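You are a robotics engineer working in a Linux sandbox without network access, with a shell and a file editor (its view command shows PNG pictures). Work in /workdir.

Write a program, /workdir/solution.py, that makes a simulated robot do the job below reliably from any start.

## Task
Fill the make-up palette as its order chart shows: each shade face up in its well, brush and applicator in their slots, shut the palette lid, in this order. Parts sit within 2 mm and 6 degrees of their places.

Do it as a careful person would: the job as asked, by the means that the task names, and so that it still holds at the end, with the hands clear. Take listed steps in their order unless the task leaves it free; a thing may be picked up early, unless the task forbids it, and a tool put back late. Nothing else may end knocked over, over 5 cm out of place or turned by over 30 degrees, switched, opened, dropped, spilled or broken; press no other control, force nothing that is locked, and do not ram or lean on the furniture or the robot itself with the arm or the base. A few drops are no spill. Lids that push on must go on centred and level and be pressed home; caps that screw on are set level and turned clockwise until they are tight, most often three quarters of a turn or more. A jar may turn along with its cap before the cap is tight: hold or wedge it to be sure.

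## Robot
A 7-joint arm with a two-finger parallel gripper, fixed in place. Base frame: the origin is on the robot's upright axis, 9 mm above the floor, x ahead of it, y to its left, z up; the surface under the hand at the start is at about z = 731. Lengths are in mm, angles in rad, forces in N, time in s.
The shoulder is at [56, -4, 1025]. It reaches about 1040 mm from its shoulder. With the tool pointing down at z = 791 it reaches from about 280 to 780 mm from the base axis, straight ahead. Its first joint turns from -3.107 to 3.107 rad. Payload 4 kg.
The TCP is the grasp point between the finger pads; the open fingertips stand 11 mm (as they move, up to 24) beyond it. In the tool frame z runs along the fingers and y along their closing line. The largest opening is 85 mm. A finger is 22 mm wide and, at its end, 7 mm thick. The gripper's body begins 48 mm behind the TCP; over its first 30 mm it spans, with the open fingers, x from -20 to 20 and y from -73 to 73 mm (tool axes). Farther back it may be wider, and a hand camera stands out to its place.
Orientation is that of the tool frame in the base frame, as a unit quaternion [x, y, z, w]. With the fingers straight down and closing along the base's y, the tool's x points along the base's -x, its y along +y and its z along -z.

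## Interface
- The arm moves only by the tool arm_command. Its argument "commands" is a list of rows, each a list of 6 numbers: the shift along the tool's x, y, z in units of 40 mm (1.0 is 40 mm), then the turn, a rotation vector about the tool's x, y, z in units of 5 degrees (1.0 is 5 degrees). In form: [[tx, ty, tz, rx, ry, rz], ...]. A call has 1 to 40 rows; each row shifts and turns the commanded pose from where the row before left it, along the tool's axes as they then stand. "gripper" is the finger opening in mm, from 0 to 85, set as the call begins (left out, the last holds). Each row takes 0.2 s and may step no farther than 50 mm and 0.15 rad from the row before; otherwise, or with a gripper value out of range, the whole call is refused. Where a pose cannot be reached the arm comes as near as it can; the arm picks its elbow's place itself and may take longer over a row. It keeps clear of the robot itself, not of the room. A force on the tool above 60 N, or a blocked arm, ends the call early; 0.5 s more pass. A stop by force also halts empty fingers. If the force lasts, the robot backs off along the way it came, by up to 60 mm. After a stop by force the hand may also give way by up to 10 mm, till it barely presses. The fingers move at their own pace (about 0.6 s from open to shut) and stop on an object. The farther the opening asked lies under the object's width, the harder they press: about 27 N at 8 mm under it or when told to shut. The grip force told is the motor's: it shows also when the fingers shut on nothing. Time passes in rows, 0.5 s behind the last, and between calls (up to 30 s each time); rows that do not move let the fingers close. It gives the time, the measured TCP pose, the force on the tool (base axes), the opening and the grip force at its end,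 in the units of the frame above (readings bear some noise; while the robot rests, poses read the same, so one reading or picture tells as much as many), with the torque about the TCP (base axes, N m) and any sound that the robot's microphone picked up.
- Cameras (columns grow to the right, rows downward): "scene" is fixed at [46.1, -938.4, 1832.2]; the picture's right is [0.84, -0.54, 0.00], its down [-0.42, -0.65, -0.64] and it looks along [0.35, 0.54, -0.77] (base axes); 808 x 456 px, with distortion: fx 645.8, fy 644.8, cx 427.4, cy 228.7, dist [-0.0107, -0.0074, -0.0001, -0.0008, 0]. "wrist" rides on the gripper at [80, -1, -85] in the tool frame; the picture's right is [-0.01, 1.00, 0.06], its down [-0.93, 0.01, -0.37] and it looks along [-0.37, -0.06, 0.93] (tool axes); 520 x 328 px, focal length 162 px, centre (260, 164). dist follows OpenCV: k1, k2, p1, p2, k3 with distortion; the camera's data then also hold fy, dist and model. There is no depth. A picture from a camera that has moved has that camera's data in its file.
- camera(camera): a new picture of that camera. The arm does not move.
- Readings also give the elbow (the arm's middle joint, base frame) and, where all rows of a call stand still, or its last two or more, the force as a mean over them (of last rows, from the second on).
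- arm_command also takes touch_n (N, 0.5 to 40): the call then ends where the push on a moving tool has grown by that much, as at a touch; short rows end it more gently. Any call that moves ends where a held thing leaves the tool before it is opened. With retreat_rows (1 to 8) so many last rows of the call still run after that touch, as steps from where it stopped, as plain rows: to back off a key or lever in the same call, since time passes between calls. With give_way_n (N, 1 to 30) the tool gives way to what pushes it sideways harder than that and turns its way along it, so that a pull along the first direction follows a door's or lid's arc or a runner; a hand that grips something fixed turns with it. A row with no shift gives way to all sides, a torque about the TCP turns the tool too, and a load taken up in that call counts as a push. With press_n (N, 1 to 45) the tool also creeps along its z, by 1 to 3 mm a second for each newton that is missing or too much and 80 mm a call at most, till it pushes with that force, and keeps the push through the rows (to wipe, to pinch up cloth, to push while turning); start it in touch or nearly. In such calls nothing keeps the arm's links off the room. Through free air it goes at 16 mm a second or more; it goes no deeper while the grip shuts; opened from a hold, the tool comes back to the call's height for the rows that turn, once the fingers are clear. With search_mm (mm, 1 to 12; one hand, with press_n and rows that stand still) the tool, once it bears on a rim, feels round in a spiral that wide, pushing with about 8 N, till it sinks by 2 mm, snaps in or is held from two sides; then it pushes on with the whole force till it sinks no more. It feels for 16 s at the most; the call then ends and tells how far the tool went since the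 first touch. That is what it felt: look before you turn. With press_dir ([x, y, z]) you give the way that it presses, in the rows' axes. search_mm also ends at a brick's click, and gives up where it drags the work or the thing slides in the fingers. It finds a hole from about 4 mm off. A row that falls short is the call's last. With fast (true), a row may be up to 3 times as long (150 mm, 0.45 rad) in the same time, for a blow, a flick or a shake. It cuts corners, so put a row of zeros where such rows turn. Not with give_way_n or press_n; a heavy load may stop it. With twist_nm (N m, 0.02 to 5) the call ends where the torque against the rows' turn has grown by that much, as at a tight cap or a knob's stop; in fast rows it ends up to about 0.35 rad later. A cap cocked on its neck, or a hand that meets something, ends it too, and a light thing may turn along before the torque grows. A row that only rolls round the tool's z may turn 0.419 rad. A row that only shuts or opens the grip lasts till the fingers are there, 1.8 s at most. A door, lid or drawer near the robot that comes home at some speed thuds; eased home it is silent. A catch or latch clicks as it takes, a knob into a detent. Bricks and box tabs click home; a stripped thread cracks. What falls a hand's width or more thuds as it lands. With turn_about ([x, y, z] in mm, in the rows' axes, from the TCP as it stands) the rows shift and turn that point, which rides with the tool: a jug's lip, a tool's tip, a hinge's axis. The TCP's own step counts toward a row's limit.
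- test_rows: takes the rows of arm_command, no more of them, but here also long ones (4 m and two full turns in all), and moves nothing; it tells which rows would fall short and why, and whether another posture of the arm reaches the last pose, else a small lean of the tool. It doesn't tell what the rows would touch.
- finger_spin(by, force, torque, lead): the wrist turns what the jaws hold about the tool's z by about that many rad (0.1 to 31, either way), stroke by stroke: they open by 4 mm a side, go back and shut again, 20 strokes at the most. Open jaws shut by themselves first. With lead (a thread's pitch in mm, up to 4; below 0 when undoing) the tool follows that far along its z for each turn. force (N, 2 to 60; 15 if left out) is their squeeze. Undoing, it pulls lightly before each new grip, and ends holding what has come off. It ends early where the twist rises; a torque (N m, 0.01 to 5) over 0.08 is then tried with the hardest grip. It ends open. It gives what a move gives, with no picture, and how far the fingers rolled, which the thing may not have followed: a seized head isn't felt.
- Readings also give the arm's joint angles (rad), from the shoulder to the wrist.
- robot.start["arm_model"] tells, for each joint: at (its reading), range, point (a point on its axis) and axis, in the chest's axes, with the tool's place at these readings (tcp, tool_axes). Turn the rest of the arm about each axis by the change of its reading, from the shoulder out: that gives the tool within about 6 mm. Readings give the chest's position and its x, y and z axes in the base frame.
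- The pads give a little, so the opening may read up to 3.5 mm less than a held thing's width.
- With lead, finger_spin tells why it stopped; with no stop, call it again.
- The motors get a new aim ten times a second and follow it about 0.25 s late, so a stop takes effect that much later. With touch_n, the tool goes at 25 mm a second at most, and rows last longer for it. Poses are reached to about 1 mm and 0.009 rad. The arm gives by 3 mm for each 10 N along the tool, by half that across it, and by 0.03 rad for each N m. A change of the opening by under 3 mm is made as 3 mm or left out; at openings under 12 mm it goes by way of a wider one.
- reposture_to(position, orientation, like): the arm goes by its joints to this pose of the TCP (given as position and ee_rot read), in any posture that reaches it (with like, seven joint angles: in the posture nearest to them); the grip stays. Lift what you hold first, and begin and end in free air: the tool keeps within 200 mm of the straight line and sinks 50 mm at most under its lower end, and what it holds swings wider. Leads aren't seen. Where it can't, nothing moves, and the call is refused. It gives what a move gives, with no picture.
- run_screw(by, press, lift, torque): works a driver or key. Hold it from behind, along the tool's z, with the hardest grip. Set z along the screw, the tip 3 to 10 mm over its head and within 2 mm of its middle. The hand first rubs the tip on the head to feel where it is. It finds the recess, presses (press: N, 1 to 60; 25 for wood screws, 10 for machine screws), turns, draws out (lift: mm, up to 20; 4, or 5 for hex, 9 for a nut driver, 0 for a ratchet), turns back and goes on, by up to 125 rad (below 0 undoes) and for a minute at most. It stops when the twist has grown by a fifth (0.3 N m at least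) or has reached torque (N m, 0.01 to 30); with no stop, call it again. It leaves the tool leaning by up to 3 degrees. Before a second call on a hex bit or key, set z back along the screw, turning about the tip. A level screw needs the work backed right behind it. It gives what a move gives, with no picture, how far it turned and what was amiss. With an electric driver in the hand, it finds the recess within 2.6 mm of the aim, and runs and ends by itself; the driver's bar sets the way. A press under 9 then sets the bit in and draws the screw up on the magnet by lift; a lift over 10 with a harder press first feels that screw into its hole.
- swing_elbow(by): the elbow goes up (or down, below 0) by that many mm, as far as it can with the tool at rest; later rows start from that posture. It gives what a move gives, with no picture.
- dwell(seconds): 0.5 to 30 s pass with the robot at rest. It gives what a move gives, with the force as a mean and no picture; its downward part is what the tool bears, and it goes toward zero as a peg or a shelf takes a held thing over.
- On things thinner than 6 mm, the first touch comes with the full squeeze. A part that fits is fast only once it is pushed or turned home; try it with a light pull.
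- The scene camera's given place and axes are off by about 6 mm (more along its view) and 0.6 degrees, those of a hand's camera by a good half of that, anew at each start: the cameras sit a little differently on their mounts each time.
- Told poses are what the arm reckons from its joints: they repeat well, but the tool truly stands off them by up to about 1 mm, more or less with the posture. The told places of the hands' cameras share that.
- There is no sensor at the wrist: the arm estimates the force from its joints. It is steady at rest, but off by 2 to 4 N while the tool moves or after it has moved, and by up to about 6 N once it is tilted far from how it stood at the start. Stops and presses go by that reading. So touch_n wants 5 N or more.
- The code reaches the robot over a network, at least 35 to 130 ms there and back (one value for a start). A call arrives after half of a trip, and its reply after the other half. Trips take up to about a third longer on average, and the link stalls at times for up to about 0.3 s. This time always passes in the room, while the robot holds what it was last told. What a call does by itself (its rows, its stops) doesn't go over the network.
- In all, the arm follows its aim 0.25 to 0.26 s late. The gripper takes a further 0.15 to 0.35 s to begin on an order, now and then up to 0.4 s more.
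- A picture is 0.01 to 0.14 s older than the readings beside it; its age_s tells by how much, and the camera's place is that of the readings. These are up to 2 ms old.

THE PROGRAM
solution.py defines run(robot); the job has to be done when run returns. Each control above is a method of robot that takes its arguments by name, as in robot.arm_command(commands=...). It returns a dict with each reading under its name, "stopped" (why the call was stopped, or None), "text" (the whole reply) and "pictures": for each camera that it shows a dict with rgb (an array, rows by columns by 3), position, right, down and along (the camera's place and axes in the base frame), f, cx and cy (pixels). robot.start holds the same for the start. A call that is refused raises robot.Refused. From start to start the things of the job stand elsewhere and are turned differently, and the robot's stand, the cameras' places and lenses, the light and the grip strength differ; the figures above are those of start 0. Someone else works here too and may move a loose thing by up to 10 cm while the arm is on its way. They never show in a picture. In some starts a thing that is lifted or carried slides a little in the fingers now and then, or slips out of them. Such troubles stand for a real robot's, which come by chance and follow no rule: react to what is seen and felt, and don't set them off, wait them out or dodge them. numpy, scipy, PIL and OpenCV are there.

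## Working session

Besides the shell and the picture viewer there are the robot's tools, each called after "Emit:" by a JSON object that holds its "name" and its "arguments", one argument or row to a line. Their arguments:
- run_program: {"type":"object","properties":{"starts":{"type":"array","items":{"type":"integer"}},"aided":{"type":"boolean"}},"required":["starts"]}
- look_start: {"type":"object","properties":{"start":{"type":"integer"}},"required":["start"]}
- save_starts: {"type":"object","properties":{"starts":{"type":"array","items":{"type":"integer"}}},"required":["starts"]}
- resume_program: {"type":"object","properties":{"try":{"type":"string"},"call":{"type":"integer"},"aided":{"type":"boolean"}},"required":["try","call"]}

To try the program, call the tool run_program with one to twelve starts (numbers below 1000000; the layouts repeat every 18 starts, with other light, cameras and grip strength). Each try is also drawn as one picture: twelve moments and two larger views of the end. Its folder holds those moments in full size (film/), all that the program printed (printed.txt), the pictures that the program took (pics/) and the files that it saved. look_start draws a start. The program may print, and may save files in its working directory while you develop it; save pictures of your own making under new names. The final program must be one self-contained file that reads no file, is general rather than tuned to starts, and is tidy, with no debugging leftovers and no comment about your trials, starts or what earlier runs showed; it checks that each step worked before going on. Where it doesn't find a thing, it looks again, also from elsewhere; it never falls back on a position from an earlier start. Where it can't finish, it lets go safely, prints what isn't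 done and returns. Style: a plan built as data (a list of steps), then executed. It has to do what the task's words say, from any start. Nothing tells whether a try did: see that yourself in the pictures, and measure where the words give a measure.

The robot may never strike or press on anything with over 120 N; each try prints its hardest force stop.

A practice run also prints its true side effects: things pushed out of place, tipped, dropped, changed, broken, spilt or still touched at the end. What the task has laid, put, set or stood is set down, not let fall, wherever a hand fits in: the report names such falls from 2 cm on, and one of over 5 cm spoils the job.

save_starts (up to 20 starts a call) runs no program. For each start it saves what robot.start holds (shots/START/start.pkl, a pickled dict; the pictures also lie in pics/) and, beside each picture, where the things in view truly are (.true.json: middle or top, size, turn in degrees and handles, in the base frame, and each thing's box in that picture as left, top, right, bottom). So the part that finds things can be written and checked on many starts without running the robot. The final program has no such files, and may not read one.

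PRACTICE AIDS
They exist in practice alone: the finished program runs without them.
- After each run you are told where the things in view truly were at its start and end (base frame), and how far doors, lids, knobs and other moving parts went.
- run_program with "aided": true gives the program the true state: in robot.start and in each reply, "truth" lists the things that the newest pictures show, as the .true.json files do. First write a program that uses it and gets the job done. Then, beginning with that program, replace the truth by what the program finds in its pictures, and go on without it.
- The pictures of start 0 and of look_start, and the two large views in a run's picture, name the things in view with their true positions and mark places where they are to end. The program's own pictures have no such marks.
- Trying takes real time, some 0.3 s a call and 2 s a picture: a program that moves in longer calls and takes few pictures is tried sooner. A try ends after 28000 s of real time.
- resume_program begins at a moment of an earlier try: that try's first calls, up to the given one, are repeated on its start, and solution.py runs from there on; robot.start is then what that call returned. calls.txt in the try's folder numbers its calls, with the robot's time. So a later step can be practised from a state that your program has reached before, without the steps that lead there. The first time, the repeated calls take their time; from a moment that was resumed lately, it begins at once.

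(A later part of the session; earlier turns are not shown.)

Emit:
{"name": "run_program", "arguments": {
  "starts": [5426,5427,5428,5429,5430,5431,5432,5433,5434,5435],
  "aided": true
}}

```text
start 5426: the program ran to its end; ended at 458 s after 316 calls; force stops 0; side effects: none; picture: runs/042_start5426/film.png
truly, at the start (base frame, mm): cream eyeshadow middle [719.0, 215.0, 744.0], turned 119.0 degrees; gold eyeshadow middle [518.0, 206.0, 744.0], turned -116.0 degrees; orange eyeshadow middle [456.0, -196.0, 744.0], turned 60.0 degrees; pink eyeshadow middle [393.0, -293.0, 744.0], turned 99.0 degrees; red eyeshadow middle [604.0, -185.0, 744.0], turned -169.0 degrees; purple eyeshadow middle [473.0, -280.0, 744.0], turned 53.0 degrees; teal eyeshadow middle [647.0, 283.0, 744.0], turned 102.0 degrees; brown eyeshadow middle [444.0, 102.0, 744.0], turned 61.0 degrees; black eyeshadow middle [405.0, 288.0, 744.0], turned -87.0 degrees; pink blusher middle [622.0, 157.0, 744.0], turned 106.0 degrees; brown bronzer middle [573.0, 228.0, 744.0], turned -149.0 degrees; eye brush middle [548.0, -248.0, 745.0], turned -92.0 degrees; sponge applicator middle [588.0, -364.0, 743.0], turned -76.0 degrees; palette lid middle [690.0, -1.0, 807.0], turned to 125.0 degrees (shut 0.0, open 125.0); palette case middle [579.0, 7.0, 750.0], turned -94.0 degrees; green eyeshadow middle [660.0, 222.0, 744.0], turned -94.0 degrees
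truly, at the end (base frame, mm): cream eyeshadow middle [719.0, 215.0, 744.0], turned 119.0 degrees; gold eyeshadow middle [518.0, 206.0, 744.0], turned -116.0 degrees; orange eyeshadow middle [456.0, -196.0, 744.0], turned 60.0 degrees; pink eyeshadow middle [393.0, -293.0, 744.0], turned 99.0 degrees; red eyeshadow middle [604.0, -185.0, 744.0], turned -169.0 degrees; purple eyeshadow middle [473.0, -280.0, 744.0], turned 53.0 degrees; teal eyeshadow middle [647.0, 283.0, 744.0], turned 102.0 degrees; brown eyeshadow middle [444.0, 102.0, 744.0], turned 61.0 degrees; black eyeshadow middle [440.0, 241.0, 744.0], turned 20.0 degrees; pink blusher middle [603.0, -63.0, 755.0], turned 86.0 degrees; brown bronzer middle [573.0, 228.0, 744.0], turned -149.0 degrees; eye brush middle [548.0, -248.0, 745.0], turned -92.0 degrees; sponge applicator middle [588.0, -364.0, 743.0], turned -76.0 degrees; palette lid middle [690.0, -1.0, 807.0], turned to 125.0 degrees (shut 0.0, open 125.0); white swab cup middle [479.0, -671.0, 760.0], turned -152.0 degrees; stepped side panel middle [614.0, -622.0, 805.0], turned -94.0 degrees
truly, parts that move: palette lid turns from 0 (shut) to 125 (open) degrees: 125 at the start, 125 to 125 on the way, 125 at the end
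Setback in step 'fill the front right round well': the hand has no room at the part
Setback in step 'fill the front right round well': the hand has no room at the part
Setback in step 'fill the front right round well': the hand has no room at the part
Setback in step 'fill the front right round well': the hand has no room at the part
Setback in step 'fill the front right round well': the hand has no room at the part
Setback in step 'fill the front right round well': the hand has no room at the part
Setback in step 'fill the front right round well': the hand has no room at the part
Setback in step 'fill the front right round well': the hand has no room at the part
The palette is filled and shut.

start 5427: the program ran to its end; ended at 508 s after 341 calls; force stops 0; side effects: none; picture: runs/042_start5427/film.png
truly, at the start (base frame, mm): cream eyeshadow middle [444.0, 313.0, 738.0], turned -168.0 degrees; gold eyeshadow middle [479.0, 389.0, 738.0], turned -93.0 degrees; orange eyeshadow middle [837.0, 288.0, 738.0], turned 5.0 degrees; pink eyeshadow middle [757.0, -34.0, 738.0], turned 110.0 degrees; red eyeshadow middle [409.0, -68.0, 738.0], turned -150.0 degrees; purple eyeshadow middle [466.0, 208.0, 738.0], turned -2.0 degrees; teal eyeshadow middle [452.0, 121.0, 738.0], turned 144.0 degrees; brown eyeshadow middle [727.0, -333.0, 738.0], turned -155.0 degrees; black eyeshadow middle [594.0, -146.0, 738.0], turned 74.0 degrees; pink blusher middle [460.0, -9.0, 738.0], turned 27.0 degrees; brown bronzer middle [575.0, 297.0, 738.0], turned -29.0 degrees; eye brush middle [691.0, -154.0, 736.0], turned -53.0 degrees; sponge applicator middle [540.0, -169.0, 736.0], turned -89.0 degrees; palette lid middle [706.0, 44.0, 803.0],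 turned to 121.1 degrees (shut 0.0, open 125.0); green eyeshadow middle [624.0, 249.0, 738.0], turned -119.0 degrees
truly, at the end (base frame, mm): cream eyeshadow middle [444.0, 313.0, 738.0], turned -168.0 degrees; gold eyeshadow middle [479.0, 389.0, 738.0], turned -93.0 degrees; orange eyeshadow middle [837.0, 288.0, 738.0], turned 5.0 degrees; pink eyeshadow middle [757.0, -34.0, 738.0], turned 110.0 degrees; red eyeshadow middle [409.0, -68.0, 738.0], turned -150.0 degrees; purple eyeshadow middle [466.0, 208.0, 738.0], turned -2.0 degrees; teal eyeshadow middle [452.0, 121.0, 738.0], turned 144.0 degrees; brown eyeshadow middle [727.0, -333.0, 738.0], turned -155.0 degrees; black eyeshadow middle [440.0, 21.0, 738.0], turned -170.0 degrees; pink blusher middle [626.0, -21.0, 749.0], turned 88.0 degrees; brown bronzer middle [575.0, 297.0, 738.0], turned -29.0 degrees; eye brush middle [691.0, -154.0, 736.0], turned -53.0 degrees; sponge applicator middle [540.0, -169.0, 736.0], turned -89.0 degrees; palette lid middle [710.0, 43.0, 800.0], turned to 125.0 degrees (shut 0.0, open 125.0); grey swab cup middle [489.0, -496.0, 756.0], turned -150.0 degrees; white swab cup middle [565.0, -548.0, 756.0], turned -47.0 degrees
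truly, parts that move: palette lid turns from 0 (shut) to 125 (open) degrees: 121.1 at the start, 121.1 to 125 on the way, 125 at the end
Setback in step 'fill the hinge-side oblong well': the fingers did not close on the part
Setback in step 'fill the front right round well': the hand has no room at the part
Setback in step 'fill the front right round well': the hand has no room at the part
Setback in step 'fill the front right round well': the hand has no room at the part
Setback in step 'fill the front right round well': the hand has no room at the part
Setback in step 'fill the front right round well': the hand has no room at the part
Setback in step 'fill the front right round well': the hand has no room at the part
Setback in step 'fill the front right round well': the hand has no room at the part
Setback in step 'fill the front right round well': the hand has no room at the part
The palette is filled and shut.

start 5428: the program ran to its end; ended at 495 s after 311 calls; force stops 0; side effects: none; picture: runs/042_start5428/film.png
truly, at the start (base frame, mm): cream eyeshadow middle [617.0, -345.0, 748.0], turned -109.0 degrees; gold eyeshadow middle [700.0, 155.0, 748.0], turned -12.0 degrees; orange eyeshadow middle [627.0, -223.0, 748.0], turned 82.0 degrees; pink eyeshadow middle [594.0, -406.0, 748.0], turned -140.0 degrees; red eyeshadow middle [713.0, 357.0, 748.0], turned 50.0 degrees; purple eyeshadow middle [405.0, 76.0, 748.0], turned -107.0 degrees; teal eyeshadow middle [787.0, 118.0, 748.0], turned 71.0 degrees; brown eyeshadow middle [429.0, -117.0, 748.0], turned -123.0 degrees; black eyeshadow middle [689.0, 238.0, 748.0], turned -79.0 degrees; pink blusher middle [532.0, -279.0, 748.0], turned -114.0 degrees; brown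 bronzer middle [443.0, 168.0, 748.0], turned -109.0 degrees; eye brush middle [448.0, -201.0, 747.0], turned -88.0 degrees; sponge applicator middle [684.0, -262.0, 747.0], turned -88.0 degrees; palette lid middle [675.0, -43.0, 811.0], turned to 125.0 degrees (shut 0.0, open 125.0); grey swab cup middle [479.0, -565.0, 765.0], turned -106.0 degrees; blue eyeshadow middle [551.0, -192.0, 748.0], turned -89.0 degrees
truly, at the end (base frame, mm): cream eyeshadow middle [617.0, -345.0, 748.0], turned -109.0 degrees; gold eyeshadow middle [700.0, 155.0, 748.0], turned -12.0 degrees; orange eyeshadow middle [627.0, -223.0, 748.0], turned 82.0 degrees; pink eyeshadow middle [594.0, -406.0, 748.0], turned -140.0 degrees; red eyeshadow middle [713.0, 357.0, 748.0], turned 50.0 degrees; purple eyeshadow middle [405.0, 76.0, 748.0], turned -107.0 degrees; teal eyeshadow middle [787.0, 118.0, 748.0], turned 71.0 degrees; black eyeshadow middle [639.0, 242.0, 748.0], turned 47.0 degrees; pink blusher middle [593.0, -112.0, 759.0], turned -90.0 degrees; brown bronzer middle [443.0, 168.0, 748.0], turned -109.0 degrees; sponge applicator middle [684.0, -262.0, 747.0], turned -88.0 degrees; palette lid middle [675.0, -43.0, 811.0], turned to 125.0 degrees (shut 0.0, open 125.0); grey swab cup middle [479.0, -565.0, 765.0], turned -106.0 degrees; white swab cup middle [528.0, -709.0, 765.0], turned -124.0 degrees; price ticket middle [644.0, -532.0, 770.0], turned -90.0 degrees; stepped side panel middle [649.0, -607.0, 806.0], turned -90.0 degrees
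truly, parts that move: palette lid turns from 0 (shut) to 125 (open) degrees: 125 at the start, 125 to 125 on the way, 125 at the end
Setback in step 'fill the front right round well': the hand has no room at the part
Setback in step 'fill the front right round well': the hand has no room at the part
Setback in step 'fill the front right round well': the hand has no room at the part
Setback in step 'fill the front right round well': the hand has no room at the part
Setback in step 'fill the front right round well': the hand has no room at the part
Setback in step 'fill the front right round well': the hand has no room at the part
Setback in step 'fill the front right round well': the hand has no room at the part
Setback in step 'fill the front right round well': the hand has no room at the part
The palette is filled and shut.

start 5429: the program ran to its end; ended at 738 s after 504 calls; force stops 0; side effects: none; picture: runs/042_start5429/film.png
truly, at the start (base frame, mm): cream eyeshadow middle [345.0, -89.0, 746.0], turned -35.0 degrees; gold eyeshadow middle [433.0, -172.0, 746.0], turned 38.0 degrees; orange eyeshadow middle [423.0, -102.0, 746.0], turned -139.0 degrees; pink eyeshadow middle [445.0, 178.0, 746.0], turned -44.0 degrees; red eyeshadow middle [372.0, 277.0, 746.0], turned 22.0 degrees; purple eyeshadow middle [777.0, -197.0, 746.0], turned 33.0 degrees; teal eyeshadow middle [466.0, 110.0, 746.0], turned -2.0 degrees; brown eyeshadow middle [598.0, 388.0, 746.0], turned 143.0 degrees; black eyeshadow middle [591.0, 290.0, 746.0], turned 67.0 degrees; pink blusher middle [748.0, 175.0, 746.0], turned -65.0 degrees; brown bronzer middle [434.0, -40.0, 746.0], turned 37.0 degrees; eye brush middle [547.0, -216.0, 745.0],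 turned -70.0 degrees; sponge applicator middle [524.0, -164.0, 745.0], turned -63.0 degrees; palette lid middle [678.0, 45.0, 808.0], turned to 118.4 degrees (shut 0.0, open 125.0); blue eyeshadow middle [501.0, -103.0, 746.0], turned -83.0 degrees; palette case middle [582.0, 47.0, 751.0], turned -92.0 degrees
truly, at the end (base frame, mm): orange eyeshadow middle [423.0, -102.0, 746.0], turned -139.0 degrees; pink eyeshadow middle [445.0, 178.0, 746.0], turned -44.0 degrees; red eyeshadow middle [372.0, 277.0, 746.0], turned 22.0 degrees; purple eyeshadow middle [777.0, -197.0, 746.0], turned 33.0 degrees; teal eyeshadow middle [466.0, 110.0, 746.0], turned -2.0 degrees; brown eyeshadow middle [598.0, 388.0, 746.0], turned 143.0 degrees; black eyeshadow middle [548.0, 26.0, 756.0], turned 25.0 degrees; pink blusher middle [607.0, -16.0, 756.0], turned 88.0 degrees; brown bronzer middle [434.0, -40.0, 746.0], turned 37.0 degrees; eye brush middle [547.0, -216.0, 745.0], turned -70.0 degrees; palette lid middle [678.0, 45.0, 807.0], turned to 118.9 degrees (shut 0.0, open 125.0); palette case middle [583.0, 47.0, 751.0], turned -92.0 degrees; green eyeshadow middle [701.0, 237.0, 746.0], turned -131.0 degrees; blue eyeshadow middle [501.0, -103.0, 746.0], turned -83.0 degrees; palette order chart middle [889.0, 103.0, 879.0], turned -92.0 degrees
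truly, parts that move: palette lid turns from 0 (shut) to 125 (open) degrees: 118.4 at the start, 118.4 to 118.9 on the way, 118.9 at the end
Setback in step 'fill the front right round well': a finger came down on something beside the part
Setback in step 'fill the front right round well': the fingers did not close on the part
Setback in step 'fill the front right round well': the fingers did not close on the part
Setback in step 'fill the front right round well': the fingers did not close on the part
Setback in step 'fill the front right round well': the fingers did not close on the part
Setback in step 'fill the front right round well': the fingers did not close on the part
Setback in step 'fill the front right round well': the fingers did not close on the part
The palette is filled and shut.

start 5430: the program ran to its end; ended at 540 s after 364 calls; force stops 0; side effects: lip cup0 is still touched; picture: runs/042_start5430/film.png
truly, at the start (base frame, mm): cream eyeshadow middle [484.0, -52.0, 739.0], turned -40.0 degrees; gold eyeshadow middle [460.0, 381.0, 739.0], turned -96.0 degrees; orange eyeshadow middle [660.0, 394.0, 739.0], turned 79.0 degrees; pink eyeshadow middle [440.0, 318.0, 739.0], turned -121.0 degrees; red eyeshadow middle [405.0, 476.0, 739.0], turned -8.0 degrees; purple eyeshadow middle [386.0, -41.0, 739.0], turned -51.0 degrees; teal eyeshadow middle [549.0, 568.0, 739.0], turned -128.0 degrees; brown eyeshadow middle [335.0, -110.0, 739.0], turned 26.0 degrees; black eyeshadow middle [642.0, 331.0, 739.0], turned -94.0 degrees; pink blusher middle [775.0, 45.0, 739.0], turned -40.0 degrees; brown bronzer middle [695.0, 469.0, 739.0], turned -118.0 degrees; eye brush middle [606.0, 1.0, 738.0], turned -98.0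 degrees; sponge applicator middle [574.0, -133.0, 747.0], turned -92.0 degrees; palette lid middle [651.0, 201.0, 800.0], turned to 125.0 degrees (shut 0.0, open 125.0); blue eyeshadow middle [512.0, 11.0, 739.0], turned -80.0 degrees; palette case middle [543.0, 199.0, 744.0], turned -89.0 degrees
truly, at the end (base frame, mm): cream eyeshadow middle [484.0, -52.0, 739.0], turned -40.0 degrees; gold eyeshadow middle [460.0, 381.0, 739.0], turned -96.0 degrees; orange eyeshadow middle [660.0, 394.0, 739.0], turned 79.0 degrees; pink eyeshadow middle [440.0, 318.0, 739.0], turned -121.0 degrees; red eyeshadow middle [405.0, 476.0, 739.0], turned -8.0 degrees; purple eyeshadow middle [386.0, -41.0, 739.0], turned -51.0 degrees; teal eyeshadow middle [549.0, 568.0, 739.0], turned -128.0 degrees; brown eyeshadow middle [335.0, -110.0, 739.0], turned 26.0 degrees; black eyeshadow middle [380.0, 158.0, 739.0], turned 111.0 degrees; pink blusher middle [572.0, 133.0, 750.0], turned 91.0 degrees; brown bronzer middle [695.0, 469.0, 739.0], turned -118.0 degrees; eye brush middle [606.0, 1.0, 738.0], turned -98.0 degrees; sponge applicator middle [574.0, -133.0, 747.0], turned -92.0 degrees; palette lid middle [651.0, 201.0, 800.0], turned to 125.0 degrees (shut 0.0, open 125.0); white swab cup middle [474.0, -461.0, 757.0], turned -61.0 degrees; grey swab cup middle [515.0, -393.0, 755.0], turned -83.0 degrees
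truly, parts that move: palette lid turns from 0 (shut) to 125 (open) degrees: 125 at the start, 125 to 125 on the way, 125 at the end
Setback in step 'fill the front right round well': a finger came down on something beside the part
Setback in step 'fill the front right round well': the hand has no room at the part
Setback in step 'fill the front right round well': the hand has no room at the part
Setback in step 'fill the front right round well': the hand has no room at the part
Setback in step 'fill the front right round well': the hand has no room at the part
Setback in step 'fill the front right round well': the fingers did not close on the part
Setback in step 'fill the front right round well': the hand has no room at the part
Setback in step 'fill the front right round well': the fingers did not close on the part
The palette is filled and shut.

start 5431: the program ran to its end; ended at 621 s after 429 calls; force stops 0; side effects: lip cup0 was pushed out of place; picture: runs/042_start5431/film.png
truly, at the start (base frame, mm): cream eyeshadow middle [496.0, 149.0, 737.0], turned 148.0 degrees; gold eyeshadow middle [588.0, 480.0, 737.0], turned 22.0 degrees; orange eyeshadow middle [801.0, -33.0, 737.0], turned 20.0 degrees; pink eyeshadow middle [729.0, -43.0, 737.0], turned -13.0 degrees; red eyeshadow middle [419.0, 250.0, 737.0], turned -38.0 degrees; purple eyeshadow middle [621.0, -29.0, 737.0], turned -59.0 degrees; teal eyeshadow middle [728.0, 429.0, 737.0], turned 125.0 degrees; brown eyeshadow middle [502.0, 225.0, 737.0], turned 72.0 degrees; black eyeshadow middle [599.0, 368.0, 737.0], turned 171.0 degrees; pink blusher middle [405.0, 81.0, 737.0], turned 66.0 degrees; brown bronzer middle [608.0, 534.0, 737.0], turned -111.0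 degrees; eye brush middle [656.0, -107.0, 743.0], turned -49.0 degrees; sponge applicator middle [636.0, -196.0, 736.0], turned -81.0 degrees; palette lid middle [697.0, 173.0, 803.0], turned to 112.2 degrees (shut 0.0, open 125.0); blue eyeshadow middle [530.0, 10.0, 737.0], turned -139.0 degrees; palette case middle [607.0, 167.0, 742.0], turned -86.0 degrees
truly, at the end (base frame, mm): cream eyeshadow middle [496.0, 149.0, 737.0], turned 148.0 degrees; red eyeshadow middle [419.0, 250.0, 737.0], turned -38.0 degrees; purple eyeshadow middle [621.0, -29.0, 737.0], turned -59.0 degrees; brown eyeshadow middle [502.0, 225.0, 737.0], turned 72.0 degrees; pink blusher middle [638.0, 106.0, 747.0], turned 94.0 degrees; brown bronzer middle [608.0, 534.0, 737.0], turned -111.0 degrees; eye brush middle [656.0, -107.0, 743.0], turned -49.0 degrees; sponge applicator middle [636.0, -196.0, 736.0], turned -81.0 degrees; palette lid middle [698.0, 174.0, 802.0], turned to 113.4 degrees (shut 0.0, open 125.0); white swab cup middle [540.0, -422.0, 753.0], turned -39.0 degrees; grey swab cup middle [565.0, -351.0, 753.0], turned -138.0 degrees; stepped side panel middle [724.0, -392.0, 802.0], turned -86.0 degrees; stepped side panel middle [728.0, -455.0, 802.0], turned -86.0 degrees; price ticket middle [713.0, -309.0, 762.0], turned -86.0 degrees; lipstick stand plinth middle [683.0, -644.0, 743.0], turned -86.0 degrees; header sign middle [840.0, -363.0, 782.0], turned -86.0 degrees
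truly, parts that move: palette lid turns from 0 (shut) to 125 (open) degrees: 112.2 at the start, 112.2 to 113.4 on the way, 113.4 at the end
Setback in step 'fill the front right round well': the fingers did not close on the part
Setback in step 'fill the front right round well': the fingers did not close on the part
Setback in step 'fill the front right round well': the fingers did not close on the part
Setback in step 'fill the front right round well': the fingers did not close on the part
Setback in step 'fill the front right round well': the fingers did not close on the part
Setback in step 'fill the front right round well': the fingers did not close on the part
Setback in step 'fill the front right round well': the fingers did not close on the part
Setback in step 'fill the front right round well': the fingers did not close on the part
The palette is filled and shut.

start 5432: the program ran to its end; ended at 609 s after 378 calls; force stops 0; side effects: lip cup0 was pushed out of place; picture: runs/042_start5432/film.png
truly, at the start (base frame, mm): cream eyeshadow middle [838.0, -215.0, 749.0], turned -26.0 degrees; gold eyeshadow middle [722.0, -110.0, 749.0], turned -167.0 degrees; orange eyeshadow middle [721.0, 121.0, 749.0], turned -115.0 degrees; pink eyeshadow middle [686.0, 292.0, 749.0], turned 35.0 degrees; red eyeshadow middle [506.0, 240.0, 749.0], turned 67.0 degrees; purple eyeshadow middle [562.0, -166.0, 749.0], turned 113.0 degrees; teal eyeshadow middle [456.0, -60.0, 749.0], turned 3.0 degrees; brown eyeshadow middle [489.0, 319.0, 749.0], turned -111.0 degrees; black eyeshadow middle [655.0, -141.0, 749.0], turned -53.0 degrees; pink blusher middle [684.0, 395.0, 749.0], turned -173.0 degrees; brown bronzer middle [578.0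, 378.0, 749.0], turned 117.0 degrees; eye brush middle [647.0, -182.0, 748.0], turned -87.0 degrees; sponge applicator middle [735.0, -214.0, 748.0], turned -101.0 degrees; palette lid middle [685.0, 57.0, 813.0], turned to 119.6 degrees (shut 0.0, open 125.0); palette case middle [585.0, 48.0, 755.0], turned -85.0 degrees; blue eyeshadow middle [510.0, -90.0, 749.0], turned -69.0 degrees
truly, at the end (base frame, mm): cream eyeshadow middle [838.0, -215.0, 749.0], turned -26.0 degrees; gold eyeshadow middle [722.0, -110.0, 749.0], turned -167.0 degrees; orange eyeshadow middle [721.0, 121.0, 749.0], turned -115.0 degrees; pink eyeshadow middle [686.0, 292.0, 749.0], turned 35.0 degrees; red eyeshadow middle [506.0, 240.0, 749.0], turned 67.0 degrees; purple eyeshadow middle [562.0, -166.0, 749.0], turned 113.0 degrees; teal eyeshadow middle [456.0, -60.0, 749.0], turned 3.0 degrees; brown eyeshadow middle [488.0, 319.0, 749.0], turned -112.0 degrees; black eyeshadow middle [540.0, 321.0, 749.0], turned -108.0 degrees; pink blusher middle [619.0, -14.0, 760.0], turned 95.0 degrees; brown bronzer middle [578.0, 378.0, 749.0], turned 117.0 degrees; eye brush middle [647.0, -182.0, 748.0], turned -87.0 degrees; sponge applicator middle [735.0, -214.0, 748.0], turned -101.0 degrees; palette lid middle [688.0, 59.0, 810.0], turned to 123.5 degrees (shut 0.0, open 125.0); white swab cup middle [504.0, -592.0, 766.0], turned 158.0 degrees; grey swab cup middle [561.0, -513.0, 766.0], turned -52.0 degrees
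truly, parts that move: palette lid turns from 0 (shut) to 125 (open) degrees: 119.6 at the start, 119.6 to 123.5 on the way, 123.5 at the end
Setback in step 'fill the front right round well': the fingers did not close on the part
Setback in step 'fill the front right round well': stopped in row 11: the held thing left the tool; the commanded pose is now the measured one
Setback in step 'fill the front right round well': the fingers did not close on the part
Setback in step 'fill the front right round well': the fingers did not close on the part
Setback in step 'fill the front right round well': the fingers did not close on the part
Setback in step 'fill the front right round well': the fingers did not close on the part
Setback in step 'fill the front right round well': the fingers did not close on the part
Setback in step 'fill the front right round well': the fingers did not close on the part
The palette is filled and shut.

start 5433: the program ran to its end; ended at 981 s after 646 calls; force stops 0; side effects: lip cup0 tipped; lip cup0 was pushed out of place; picture: runs/042_start5433/film.png
truly, at the start (base frame, mm): cream eyeshadow middle [601.0, 479.0, 737.0], turned -9.0 degrees; gold eyeshadow middle [635.0, 4.0, 737.0], turned 142.0 degrees; orange eyeshadow middle [615.0, 360.0, 737.0], turned 25.0 degrees; pink eyeshadow middle [553.0, -116.0, 737.0], turned -160.0 degrees; red eyeshadow middle [456.0, 183.0, 737.0], turned -15.0 degrees; purple eyeshadow middle [469.0, 332.0, 737.0], turned -65.0 degrees; teal eyeshadow middle [491.0, 485.0, 737.0], turned -134.0 degrees; brown eyeshadow middle [480.0, 94.0, 737.0], turned 86.0 degrees; black eyeshadow middle [563.0, 401.0, 737.0], turned 106.0 degrees; pink blusher middle [516.0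, 587.0, 737.0], turned -23.0 degrees; brown bronzer middle [736.0, -91.0, 737.0], turned -101.0 degrees; eye brush middle [605.0, -91.0, 736.0], turned -87.0 degrees; sponge applicator middle [747.0, -208.0, 736.0], turned -86.0 degrees; palette lid middle [711.0, 164.0, 801.0], turned to 118.4 degrees (shut 0.0, open 125.0); blue eyeshadow middle [517.0, 11.0, 737.0], turned -71.0 degrees; palette case middle [613.0, 161.0, 743.0], turned -88.0 degrees
truly, at the end (base frame, mm): cream eyeshadow middle [601.0, 479.0, 737.0], turned -9.0 degrees; gold eyeshadow middle [635.0, 4.0, 737.0], turned 142.0 degrees; orange eyeshadow middle [615.0, 360.0, 737.0], turned 25.0 degrees; pink eyeshadow middle [553.0, -116.0, 737.0], turned -160.0 degrees; red eyeshadow middle [456.0, 183.0, 737.0], turned -15.0 degrees; purple eyeshadow middle [469.0, 332.0, 737.0], turned -65.0 degrees; teal eyeshadow middle [491.0, 485.0, 737.0], turned -134.0 degrees; brown eyeshadow middle [480.0, 94.0, 737.0], turned 86.0 degrees; black eyeshadow middle [579.0, 137.0, 748.0], turned -169.0 degrees; pink blusher middle [642.0, 98.0, 748.0], turned -88.0 degrees; brown bronzer middle [736.0, -91.0, 737.0], turned -101.0 degrees; eye brush middle [605.0, -91.0, 736.0], turned -87.0 degrees; palette lid middle [713.0, 165.0, 800.0], turned to 120.5 degrees (shut 0.0, open 125.0); palette case middle [613.0, 161.0, 743.0], turned -88.0 degrees; blue eyeshadow middle [517.0, 11.0, 737.0], turned -71.0 degrees; green eyeshadow middle [634.0, 424.0, 737.0], turned -107.0 degrees
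truly, parts that move: palette lid turns from 0 (shut) to 125 (open) degrees: 118.4 at the start, 118.4 to 120.5 on the way, 120.5 at the end
Setback in step 'fill the front right round well': a finger came down on something beside the part
Setback in step 'fill the front right round well': stopped in row 5: the held thing left the tool; the commanded pose is now the measured one
Setback in step 'fill the front right round well': the fingers did not close on the part
Setback in step 'fill the front right round well': stopped in row 22: the held thing left the tool; the commanded pose is now the measured one
Setback in step 'fill the front right round well': stopped in row 5: the held thing left the tool; the commanded pose is now the measured one
The palette is filled and shut.

start 5434: the program ran to its end; ended at 628 s after 410 calls; force stops 0; side effects: lip cup0 was pushed out of place; picture: runs/042_start5434/film.png
truly, at the start (base frame, mm): cream eyeshadow middle [532.0, -228.0, 751.0], turned 127.0 degrees; gold eyeshadow middle [524.0, 364.0, 751.0], turned -122.0 degrees; orange eyeshadow middle [420.0, 207.0, 751.0], turned 36.0 degrees; pink eyeshadow middle [717.0, 9.0, 751.0], turned -70.0 degrees; red eyeshadow middle [394.0, -262.0, 751.0], turned -149.0 degrees; purple eyeshadow middle [346.0, 213.0, 751.0], turned -24.0 degrees; teal eyeshadow middle [406.0, 119.0, 751.0], turned 5.0 degrees; brown eyeshadow middle [659.0, 288.0, 751.0], turned -42.0 degrees; black eyeshadow middle [453.0, -87.0, 751.0], turned -157.0 degrees; pink blusher middle [423.0, 7.0, 751.0], turned -156.0 degrees; brown bronzer middle [672.0, -135.0, 751.0], turned 26.0 degrees; eye brush middle [697.0, -216.0, 750.0], turned -125.0 degrees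; sponge applicator middle [650.0, -266.0, 750.0], turned -74.0 degrees; palette lid middle [676.0, 99.0, 816.0], turned to 120.2 degrees (shut 0.0, open 125.0); palette case middle [573.0, 91.0, 757.0], turned -86.0 degrees; blue eyeshadow middle [589.0, -75.0, 751.0], turned -30.0 degrees
truly, at the end (base frame, mm): cream eyeshadow middle [532.0, -228.0, 751.0], turned 127.0 degrees; gold eyeshadow middle [524.0, 364.0, 751.0], turned -122.0 degrees; orange eyeshadow middle [420.0, 207.0, 751.0], turned 36.0 degrees; pink eyeshadow middle [717.0, 9.0, 751.0], turned -70.0 degrees; red eyeshadow middle [394.0, -262.0, 751.0], turned -149.0 degrees; purple eyeshadow middle [346.0, 213.0, 751.0], turned -24.0 degrees; teal eyeshadow middle [406.0, 119.0, 751.0], turned 5.0 degrees; black eyeshadow middle [441.0, -63.0, 751.0], turned -106.0 degrees; pink blusher middle [605.0, 26.0, 762.0], turned -86.0 degrees; brown bronzer middle [672.0, -135.0, 751.0], turned 26.0 degrees; eye brush middle [697.0, -216.0, 750.0], turned -125.0 degrees; sponge applicator middle [650.0, -266.0, 750.0], turned -74.0 degrees; palette lid middle [677.0, 98.0, 814.0], turned to 122.2 degrees (shut 0.0, open 125.0); white swab cup middle [482.0, -124.0, 769.0], turned -118.0 degrees; blue eyeshadow middle [589.0, -75.0, 751.0], turned -30.0 degrees; palette case middle [572.0, 91.0, 757.0], turned -86.0 degrees
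truly, parts that move: palette lid turns from 0 (shut) to 125 (open) degrees: 120.2 at the start, 120.2 to 122.2 on the way, 122.2 at the end
Setback in step 'fill the front right round well': the hand has no room at the part
Setback in step 'fill the front right round well': the fingers did not close on the part
Setback in step 'fill the front right round well': the fingers did not close on the part
Setback in step 'fill the front right round well': stopped in row 2: the held thing left the tool; the commanded pose is now the measured one
Setback in step 'fill the front right round well': the fingers did not close on the part
Setback in step 'fill the front right round well': the fingers did not close on the part
Setback in step 'fill the front right round well': the fingers did not close on the part
Setback in step 'fill the front right round well': the fingers did not close on the part
The palette is filled and shut.

start 5435: the program ran to its end; ended at 525 s after 359 calls; force stops 0; side effects: none; picture: runs/042_start5435/film.png
truly, at the start (base frame, mm): cream eyeshadow middle [719.0, 169.0, 746.0], turned 172.0 degrees; gold eyeshadow middle [679.0, -490.0, 746.0], turned -36.0 degrees; orange eyeshadow middle [672.0, 244.0, 746.0], turned 81.0 degrees; pink eyeshadow middle [472.0, -61.0, 746.0], turned 70.0 degrees; red eyeshadow middle [751.0, -190.0, 746.0], turned -175.0 degrees; purple eyeshadow middle [641.0, 37.0, 746.0], turned -7.0 degrees; teal eyeshadow middle [526.0, 41.0, 746.0], turned -160.0 degrees; brown eyeshadow middle [485.0, -153.0, 746.0], turned -122.0 degrees; black eyeshadow middle [664.0, -362.0, 746.0], turned 75.0 degrees; pink blusher middle [828.0, 53.0, 746.0], turned 13.0 degrees; brown bronzer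 middle [438.0, 121.0, 746.0], turned -118.0 degrees; eye brush middle [712.0, -418.0, 745.0], turned -69.0 degrees; sponge applicator middle [606.0, -353.0, 745.0], turned -68.0 degrees; palette lid middle [698.0, -139.0, 808.0], turned to 113.3 degrees (shut 0.0, open 125.0); palette case middle [612.0, -131.0, 751.0], turned -95.0 degrees; green eyeshadow middle [732.0, 28.0, 746.0], turned -105.0 degrees
truly, at the end (base frame, mm): cream eyeshadow middle [719.0, 169.0, 746.0], turned 172.0 degrees; gold eyeshadow middle [679.0, -490.0, 746.0], turned -36.0 degrees; orange eyeshadow middle [672.0, 244.0, 746.0], turned 81.0 degrees; pink eyeshadow middle [472.0, -61.0, 746.0], turned 70.0 degrees; purple eyeshadow middle [641.0, 37.0, 746.0], turned -7.0 degrees; teal eyeshadow middle [526.0, 41.0, 746.0], turned -160.0 degrees; brown eyeshadow middle [485.0, -153.0, 746.0], turned -122.0 degrees; black eyeshadow middle [620.0, 119.0, 746.0], turned -162.0 degrees; pink blusher middle [631.0, -193.0, 755.0], turned 85.0 degrees; brown bronzer middle [438.0, 121.0, 746.0], turned -118.0 degrees; palette lid middle [698.0, -139.0, 808.0], turned to 113.4 degrees (shut 0.0, open 125.0); grey swab cup middle [512.0, -647.0, 762.0], turned -105.0 degrees; white swab cup middle [514.0, -719.0, 762.0], turned -97.0 degrees; stepped side panel middle [640.0, -702.0, 810.0], turned -95.0 degrees; price ticket middle [642.0, -619.0, 771.0], turned -95.0 degrees; stepped side panel middle [634.0, -764.0, 810.0], turned -95.0 degrees
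truly, parts that move: palette lid turns from 0 (shut) to 125 (open) degrees: 113.3 at the start, 113.3 to 113.4 on the way, 113.4 at the end
Setback in step 'fill the hinge-side oblong well': the fingers did not close on the part
Setback in step 'fill the front right round well': stopped in row 19: the held thing left the tool; the commanded pose is now the measured one
Setback in step 'fill the front right round well': the hand has no room at the part
Setback in step 'fill the front right round well': the hand has no room at the part
Setback in step 'fill the front right round well': the hand has no room at the part
Setback in step 'fill the front right round well': the hand has no room at the part
Setback in step 'fill the front right round well': the hand has no room at the part
Setback in step 'fill the front right round well': the hand has no room at the part
Setback in step 'fill the front right round well': the hand has no room at the part
The palette is filled and shut.
```

```bash
cd /workdir && ls dev && wc -l dev/p*.py && cat dev/build.sh dev/final.sh && cat dev/p2_find.py
```

```text
backs.py
bak20
bak24
bak33
bak35
base.py
build.sh
cal_008_start13.pkl
cal_008_start17.pkl
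cal_008_start2.pkl
cal_008_start4.pkl
cal_008_start7.pkl
cal_009_start10.pkl
cal_009_start11.pkl
cal_009_start12.pkl
cal_009_start8.pkl
cal_009_start9.pkl
cal_010_start0.pkl
cal_010_start1.pkl
cal_010_start14.pkl
cal_011_start15.pkl
cal_011_start16.pkl
cal_011_start3.pkl
cal_011_start5.pkl
cal_011_start6.pkl
cols.pkl
data.py
devlog.py
final.sh
final_v1.py
final_v2.py
final_v3.py
ins.py
log.sh
p0_head.py
p1_view.py
p2_find.py
p3_chart.py
p4_room.py
p5_arm.py
p6_plan.py
p7_job.py
pic.py
sheet.py
st.py
t1.py
t10.py
t11.py
t12.py
t13.py
t14.py
t15.py
t16.py
t2.py
t20.py
t21.py
t22.py
t23.pkl
t23.py
t24.py
t25.py
t26.py
t27.py
t3.py
t30.py
t4.py
t5.py
t5b.py
t6.py
t7.py
t8.py
t9.py
util.py
x_collect.py
  188 dev/p0_head.py
  282 dev/p1_view.py
  260 dev/p2_find.py
   71 dev/p3_chart.py
   81 dev/p4_room.py
  118 dev/p5_arm.py
  149 dev/p6_plan.py
  705 dev/p7_job.py
   11 dev/pic.py
 1865 total
cd /workdir/dev; cat p[0-9]*.py devlog.py > ../solution.py; echo "ONLY = ${1:-None}" >> ../solution.py; python -m py_compile ../solution.py
cd /workdir/dev; cat p[0-9]*.py | grep -v '^ *note(' > ../solution.py; python -m py_compile ../solution.py


# --------------------------------------------------------------------------------------- parts

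TOOL_RINGS = (-3.5, 0.0, 1.3, 2.6)      # where colours are read, out from a tool's outline


@dataclass(eq=False)
class Part:
    kind: str
    centre: np.ndarray      # middle of the top face
    yaw: float              # direction of the long side; for a tool, of its tip
    well: int = -1          # where the chart wants it; -1 for a spare
    doubt: float = 0.0      # how badly its shape and colour match
    pitch: float = 0.0
    bank: float = 0.0
    face_down: bool = False

    def point(self, local, scale):
        axes = Rotation.from_euler("ZYX", [self.yaw, self.pitch, self.bank]).as_matrix()
        return self.centre + scale * np.asarray(local, float) @ axes.T

    def gap(self, points, scale):
        """Level distance of points from the part's outline."""
        local = turned(points - self.centre, -self.yaw)[..., :2]
        half = scale * np.array(PART_SIZE[self.kind][:2]) / 2
        if self.kind == "round":
            return np.linalg.norm(local, axis=-1) - half[0]
        return box_gap(local, -half, half)


def is_bare(lab, shadow=15):
    """Whether a colour is the table's, darker by `shadow` at the most."""
    return (np.hypot(lab[..., 1], lab[..., 2]) < 6.5) & (lab[..., 0] > BARE[0] - shadow)


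def is_metal(lab):
    """Whether a colour is that of a pan's back: light, and neutral or a little cool."""
    return lab[0] > 48 and lab[1] > -4 and -13 < lab[2] < 1.5 - lab[1]


def top_view(views, grid, palette):
    """The grid's points at the height of the loose parts' tops, and the colours there."""
    points = grid.points(palette.table + 7.5 * palette.scale)
    return points, mosaic(views, points)[0]


def shade(lab):
    """Colours in a space where distance tells shades apart and depends little on the light."""
    rgb = cv2.cvtColor(np.float32(lab).reshape(1, -1, 3), cv2.COLOR_Lab2RGB).reshape(np.shape(lab))
    hue = tints(rgb)
    strength = np.hypot(np.linalg.norm(hue, axis=-1, keepdims=True), 0.13)
    return np.concatenate([0.3 * lab[..., :1], 25 * hue / strength], -1)


def unlikeness(lab, wanted, kind):
    """How far colours are from the wanted shades. For tools, a shadow is allowed for."""
    off = shade(lab) - wanted
    if kind == "tool":
        off[..., 0] -= np.clip(off[..., 0], -0.2 * wanted[..., 0], 0)
    return np.linalg.norm(off, axis=-1)


def colour_spots(kind):
    """Points at which to read the colours of a part's body and of its tip."""
    ring, _ = circle_outline(1.0, 6)
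    if kind == "tool":
        return np.array([ring * [10, 1.5, 0] + HANDLE_MIDDLE, ring * 1.5 + TIP_MIDDLE])
    return np.array([ring * 4, ring * 7])


def colour_step(a, b):
    return cv2.transform(cv2.absdiff(a, b), np.array([[0.7, 1, 1]]))


def crispness(steps, unevenness):
    """Up to 1 where the colour steps all round an outline stand out against those within it."""
    clear = steps / (steps + 3 + np.mean(unevenness, axis=0))
    return clear.mean(0) - clear.std(0)


def peaks(scores, yaws, least, apart):
    """Score, cell and direction of each peak in a stack of maps, one map for each direction."""
    best, turn = np.max(scores, axis=0), np.argmax(scores, axis=0)
    cells = np.argwhere((best > least) & (best >= cv2.dilate(best, disc(apart))))
    return [(best[i, j], (i, j), yaws[turn[i, j]]) for i, j in cells]


def find_pans(lab, cell, kind, least, halo=()):
    """Patches of a pan's shape that are even inside and differ from all that surrounds them,
    or from a thin line of shadow at one of the distances in `halo`."""
    length, width, _ = PART_SIZE[kind]
    points, normals = (circle_outline(width / 2, 12) if kind == "round"
                       else box_outline(length / 2, width / 2, corner=4.5, spacing=9.0))
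    pad = int(40 / cell)
    padded = cv2.copyMakeBorder(lab, *[pad] * 4, cv2.BORDER_REPLICATE)

    def colours(out, yaw):
        corners = pad + np.rint(turned(points + out * normals, yaw) / cell).astype(int)
        return [padded[i:i + lab.shape[0], j:j + lab.shape[1]] for i, j, _ in corners]

    yaws, scores = np.arange(0, 1 if kind == "round" else 180, 10) * DEG, []
    for yaw in yaws:
        inner, *outer = (colours(out, yaw) for out in (-4.5, *halo, 1.5 + width / 9))
        steps = np.max([list(map(colour_step, inner, ring)) for ring in outer], axis=0)
        scores.append(crispness(steps, [colour_step(a, lab) for a in inner]))
    return peaks(scores, yaws, least, 14 / cell)


def find_tools(lab, cell, shades, least):
    """Outlined bars with the given shades of handle and tip. A handle may be as light as the
    table, so a thin line of shadow also counts as an outline."""
    handle, tip = (np.clip((limit - unlikeness(lab, wanted, "tool")) / 4, 0, 1)
                   for wanted, limit in zip(shades, (9.5, 12)))
    length, width, _ = PART_SIZE["tool"]
    points, normals = box_outline(length / 2, width / 2, corner=3.5, spacing=6.5)
    off_the_seam = np.abs(points[:, 0] - HANDLE_END) > 4
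    points, normals = points[off_the_seam], normals[off_the_seam]
    cores = np.where(points[:, :1] > HANDLE_END, TIP_MIDDLE, HANDLE_MIDDLE)

    def read(image, cells, local, yaw):
        return sample(image, (cells + turned(local, yaw)[:, None, :2] / cell)[..., ::-1])

    yaws = np.arange(0, 360, 7.5) * DEG
    scores = np.zeros((len(yaws), *tip.shape), np.float32)
    for score, yaw in zip(scores, yaws):
        cells = np.argwhere(tip > least) - np.rint(turned(TIP_MIDDLE, yaw)[:2] / cell).astype(int)
        like = (read(handle, cells, [(-17, 0, 0), (3, 0, 0)], yaw).prod(0)
                * read(tip, cells, [TIP_MIDDLE], yaw)[0])
        cells, like = cells[like > least], like[like > least]
        if len(cells):
            inner, *outer = (read(lab, cells, points + out * normals, yaw) for out in TOOL_RINGS)
            score[tuple(cells.T)] = like * crispness(
                np.max([colour_step(inner, ring) for ring in outer], axis=0),
                colour_step(inner, read(lab, cells, cores, yaw)))
    return peaks(scores, yaws, least, 14 / cell)


def settle(part, eye, palette):
    """Move a part along the line of sight to the height at which it lies there."""
    for _ in range(2):
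        ray = part.centre - eye
        part.centre = eye + ray * (palette.part_top(part.kind, part.centre) - eye[2]) / ray[2]


def find_parts(views, grid, palette, chart, order):
    """The loose and the seated parts within the grid."""
    points, lab = top_view(views, grid, palette)
    scale, cell = palette.scale, grid.cell / palette.scale
    bare = np.float32(is_bare(lab) | (palette.jig_gap(points) < 0))
    in_the_open = cv2.blur(bare, (int(110 / grid.cell),) * 2) > 0.45
    pans = [(*pan, kind) for kind in ("round", "oblong")
            for pan in find_pans(lab, cell, kind, 0.55)]
    tools = [(*tool, kind) for shades, (kind, _, _) in zip(order, WELLS) if kind == "tool"
             for tool in find_tools(lab, cell, shades, 0.3)]
    parts = []
    for score, spot, yaw, kind in sorted(pans, reverse=True) + sorted(tools, reverse=True):
        part = Part(kind, points[spot], yaw)
        spots = part.point(colour_spots(kind), scale)
        under_tip = [other.kind for other in parts if other.gap(spots[1], scale).min() < 0]
        if (not in_the_open[spot] or chart.hides(part.centre) or "tool" in under_tip
                or any(other.gap(spots[0], scale).min() < 0 for other in parts)):
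            continue
        colours = np.median(lab[grid.index(spots)], axis=1)
        unlike = unlikeness(colours, order, kind).max(1)
        unlike[[well[0] != kind for well in WELLS]] = np.inf
        around = bare[grid.index(part.point(part_outline(kind, 9.0)[0], scale))].mean()
        part.well = int(unlike.argmin()) if unlike.min() < 9 or kind == "tool" else -1
        part.doubt = ((9 if part.well < 0 else unlike.min()) + 20 * (1 - score)
                      + 6 * (1 - around + len(under_tip)))
        if part.doubt < (21 if kind == "tool" else 16):
            parts.append(part)
    for part in parts:
        settle(part, np.mean([view.place for view in views], axis=0), palette)
    # The gold hinge beside the dark jig can pass for a brush.
    return [part for part in parts if part.kind != "tool" or palette.hinge_gap(part.centre) > 12]


def fit_part(views, part, scale, doubt, spans=(5, 3, 2)):
    """Fit a pan's coloured face, or a tool's handle, to its edges. `doubt` says how far the part
    may be from the guess: along, across, up, and in yaw, pitch and bank.
    Gives the part and the share of its outline that agrees with it."""
    points, normals = part_outline(part.kind, -PAN_RIM)
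    if part.kind == "tool":
        points, normals = box_outline(HANDLE_END - HANDLE_MIDDLE[0], 5.0, spacing=1.2)
        points += HANDLE_MIDDLE
    doubt = np.r_[doubt, 0.5]
    images, outlines = [], []
    for view in views:
        body = np.median(view.colours(part.point(colour_spots(part.kind)[0], scale)), axis=0)
        images.append(np.linalg.norm((view.lab - body) * np.float32([0.7, 1, 1]), axis=-1))
        # A dark handle's walls look like its top, so on the camera's side its foot is the edge.
        facing = turned(normals, part.yaw) * (view.place - part.point(points, scale))
        foot = (facing.sum(1) > 0) & (part.kind == "tool") & (body[0] < 40)
        outlines.append(points - np.outer(foot, UP) * PART_SIZE[part.kind][2])

    def unpack(values):
        return replace(part, centre=part.centre + turned(values[:3], part.yaw),
                       yaw=part.yaw + values[3], pitch=values[4], bank=values[5])

    def misses(values, edges, usual):
        guess = unpack(values)
        pixels_off = np.concatenate(
            [np.sum((view.project(guess.point(outline[found] + values[6] * normals[found], scale))
                     - pixels) * across, 1)
             for view, outline, (found, pixels, across) in zip(views, outlines, edges)])
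        softened = np.sign(pixels_off) * usual * np.sqrt(np.log1p((pixels_off / usual) ** 2))
        return np.r_[softened, 0.3 * values / doubt]

    values = np.zeros(7)
    for span in spans:
        guess = unpack(values)
        outward = turned(normals, guess.yaw)
        edges = [find_edges(view, image, guess.point(outline, scale), outward, span, 1.0, 0.7)
                 for view, image, outline in zip(views, images, outlines)]
        fit = least_squares(misses, values, x_scale=doubt, args=(edges, 0.2 * span))
        values = fit.x
    return unpack(values), np.sum(np.abs(fit.fun[:-7]) < 0.48) / (len(points) * len(views))


def fit_flat(view, part, scale):
    """Fit a part that lies flat, if its outline shows. Gives the share of that which does."""
    fitted, agree = fit_part([view], part, scale, (4, 4, 0.1, 0.2, 0.01, 0.01), (3, 2))
    if agree > 0.4:
        part.centre, part.yaw = fitted.centre, fitted.yaw
    return agree


def find_backs(view, grid, palette, well):
    """Pans of a well's shape that lie face down. Their shade is hidden, so much doubt remains."""
    kind = WELLS[well][0]
    points, lab = top_view([view], grid, palette)
    for score, spot, yaw in find_pans(lab, grid.cell / palette.scale, kind, 0.4, (1.0, 2.5)):
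        if is_metal(lab[spot]):
            part = Part(kind, points[spot], yaw, well, face_down=True)
            settle(part, view.place, palette)
            score += fit_flat(view, part, palette.scale)
            if score > 1.1:
                yield replace(part, doubt=21 - score)


def slide_in_jaws(view, part, scale):
    """How far a held part sits along the jaws from where it is thought to be."""
    length, _, height = PART_SIZE[part.kind]
    if part.kind == "tool":
        ends = ((0.5 - length / 2, 1 - height), (HANDLE_END, 0), (length / 2 - 0.5, -1))
        points = np.array([(x, y, z) for x, z in ends for y in np.linspace(-3, 3, 5)])
        normals = np.tile([1.0, 0, 0], (len(points), 1))
    else:
        (face, normals), (body, out) = part_outline(part.kind, -PAN_RIM), part_outline(part.kind)
        ends, near = np.abs(normals[:, 0]) > 0.6, out[:, 0] < -0.6
        points = np.vstack([face[ends] - FACE_DROP * UP, body[near] - height * UP])
        normals = np.vstack([normals[ends], out[near]])
    slides = np.arange(-9, 9, 0.1)
    points = points + slides[:, None, None] * [1, 0, 0]
    inner, edge, outer = (view.colours(part.point(points + out * normals, scale))
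                          for out in (-0.8, 0, 0.8))
    steps = np.sum((outer - edge) * (edge - inner), -1).clip(0) ** 0.25
    score = ndimage.gaussian_filter1d(steps.mean(1), 3) * (1 - 0.04 * np.abs(slides))
    return scale * slides[score.argmax()]
```

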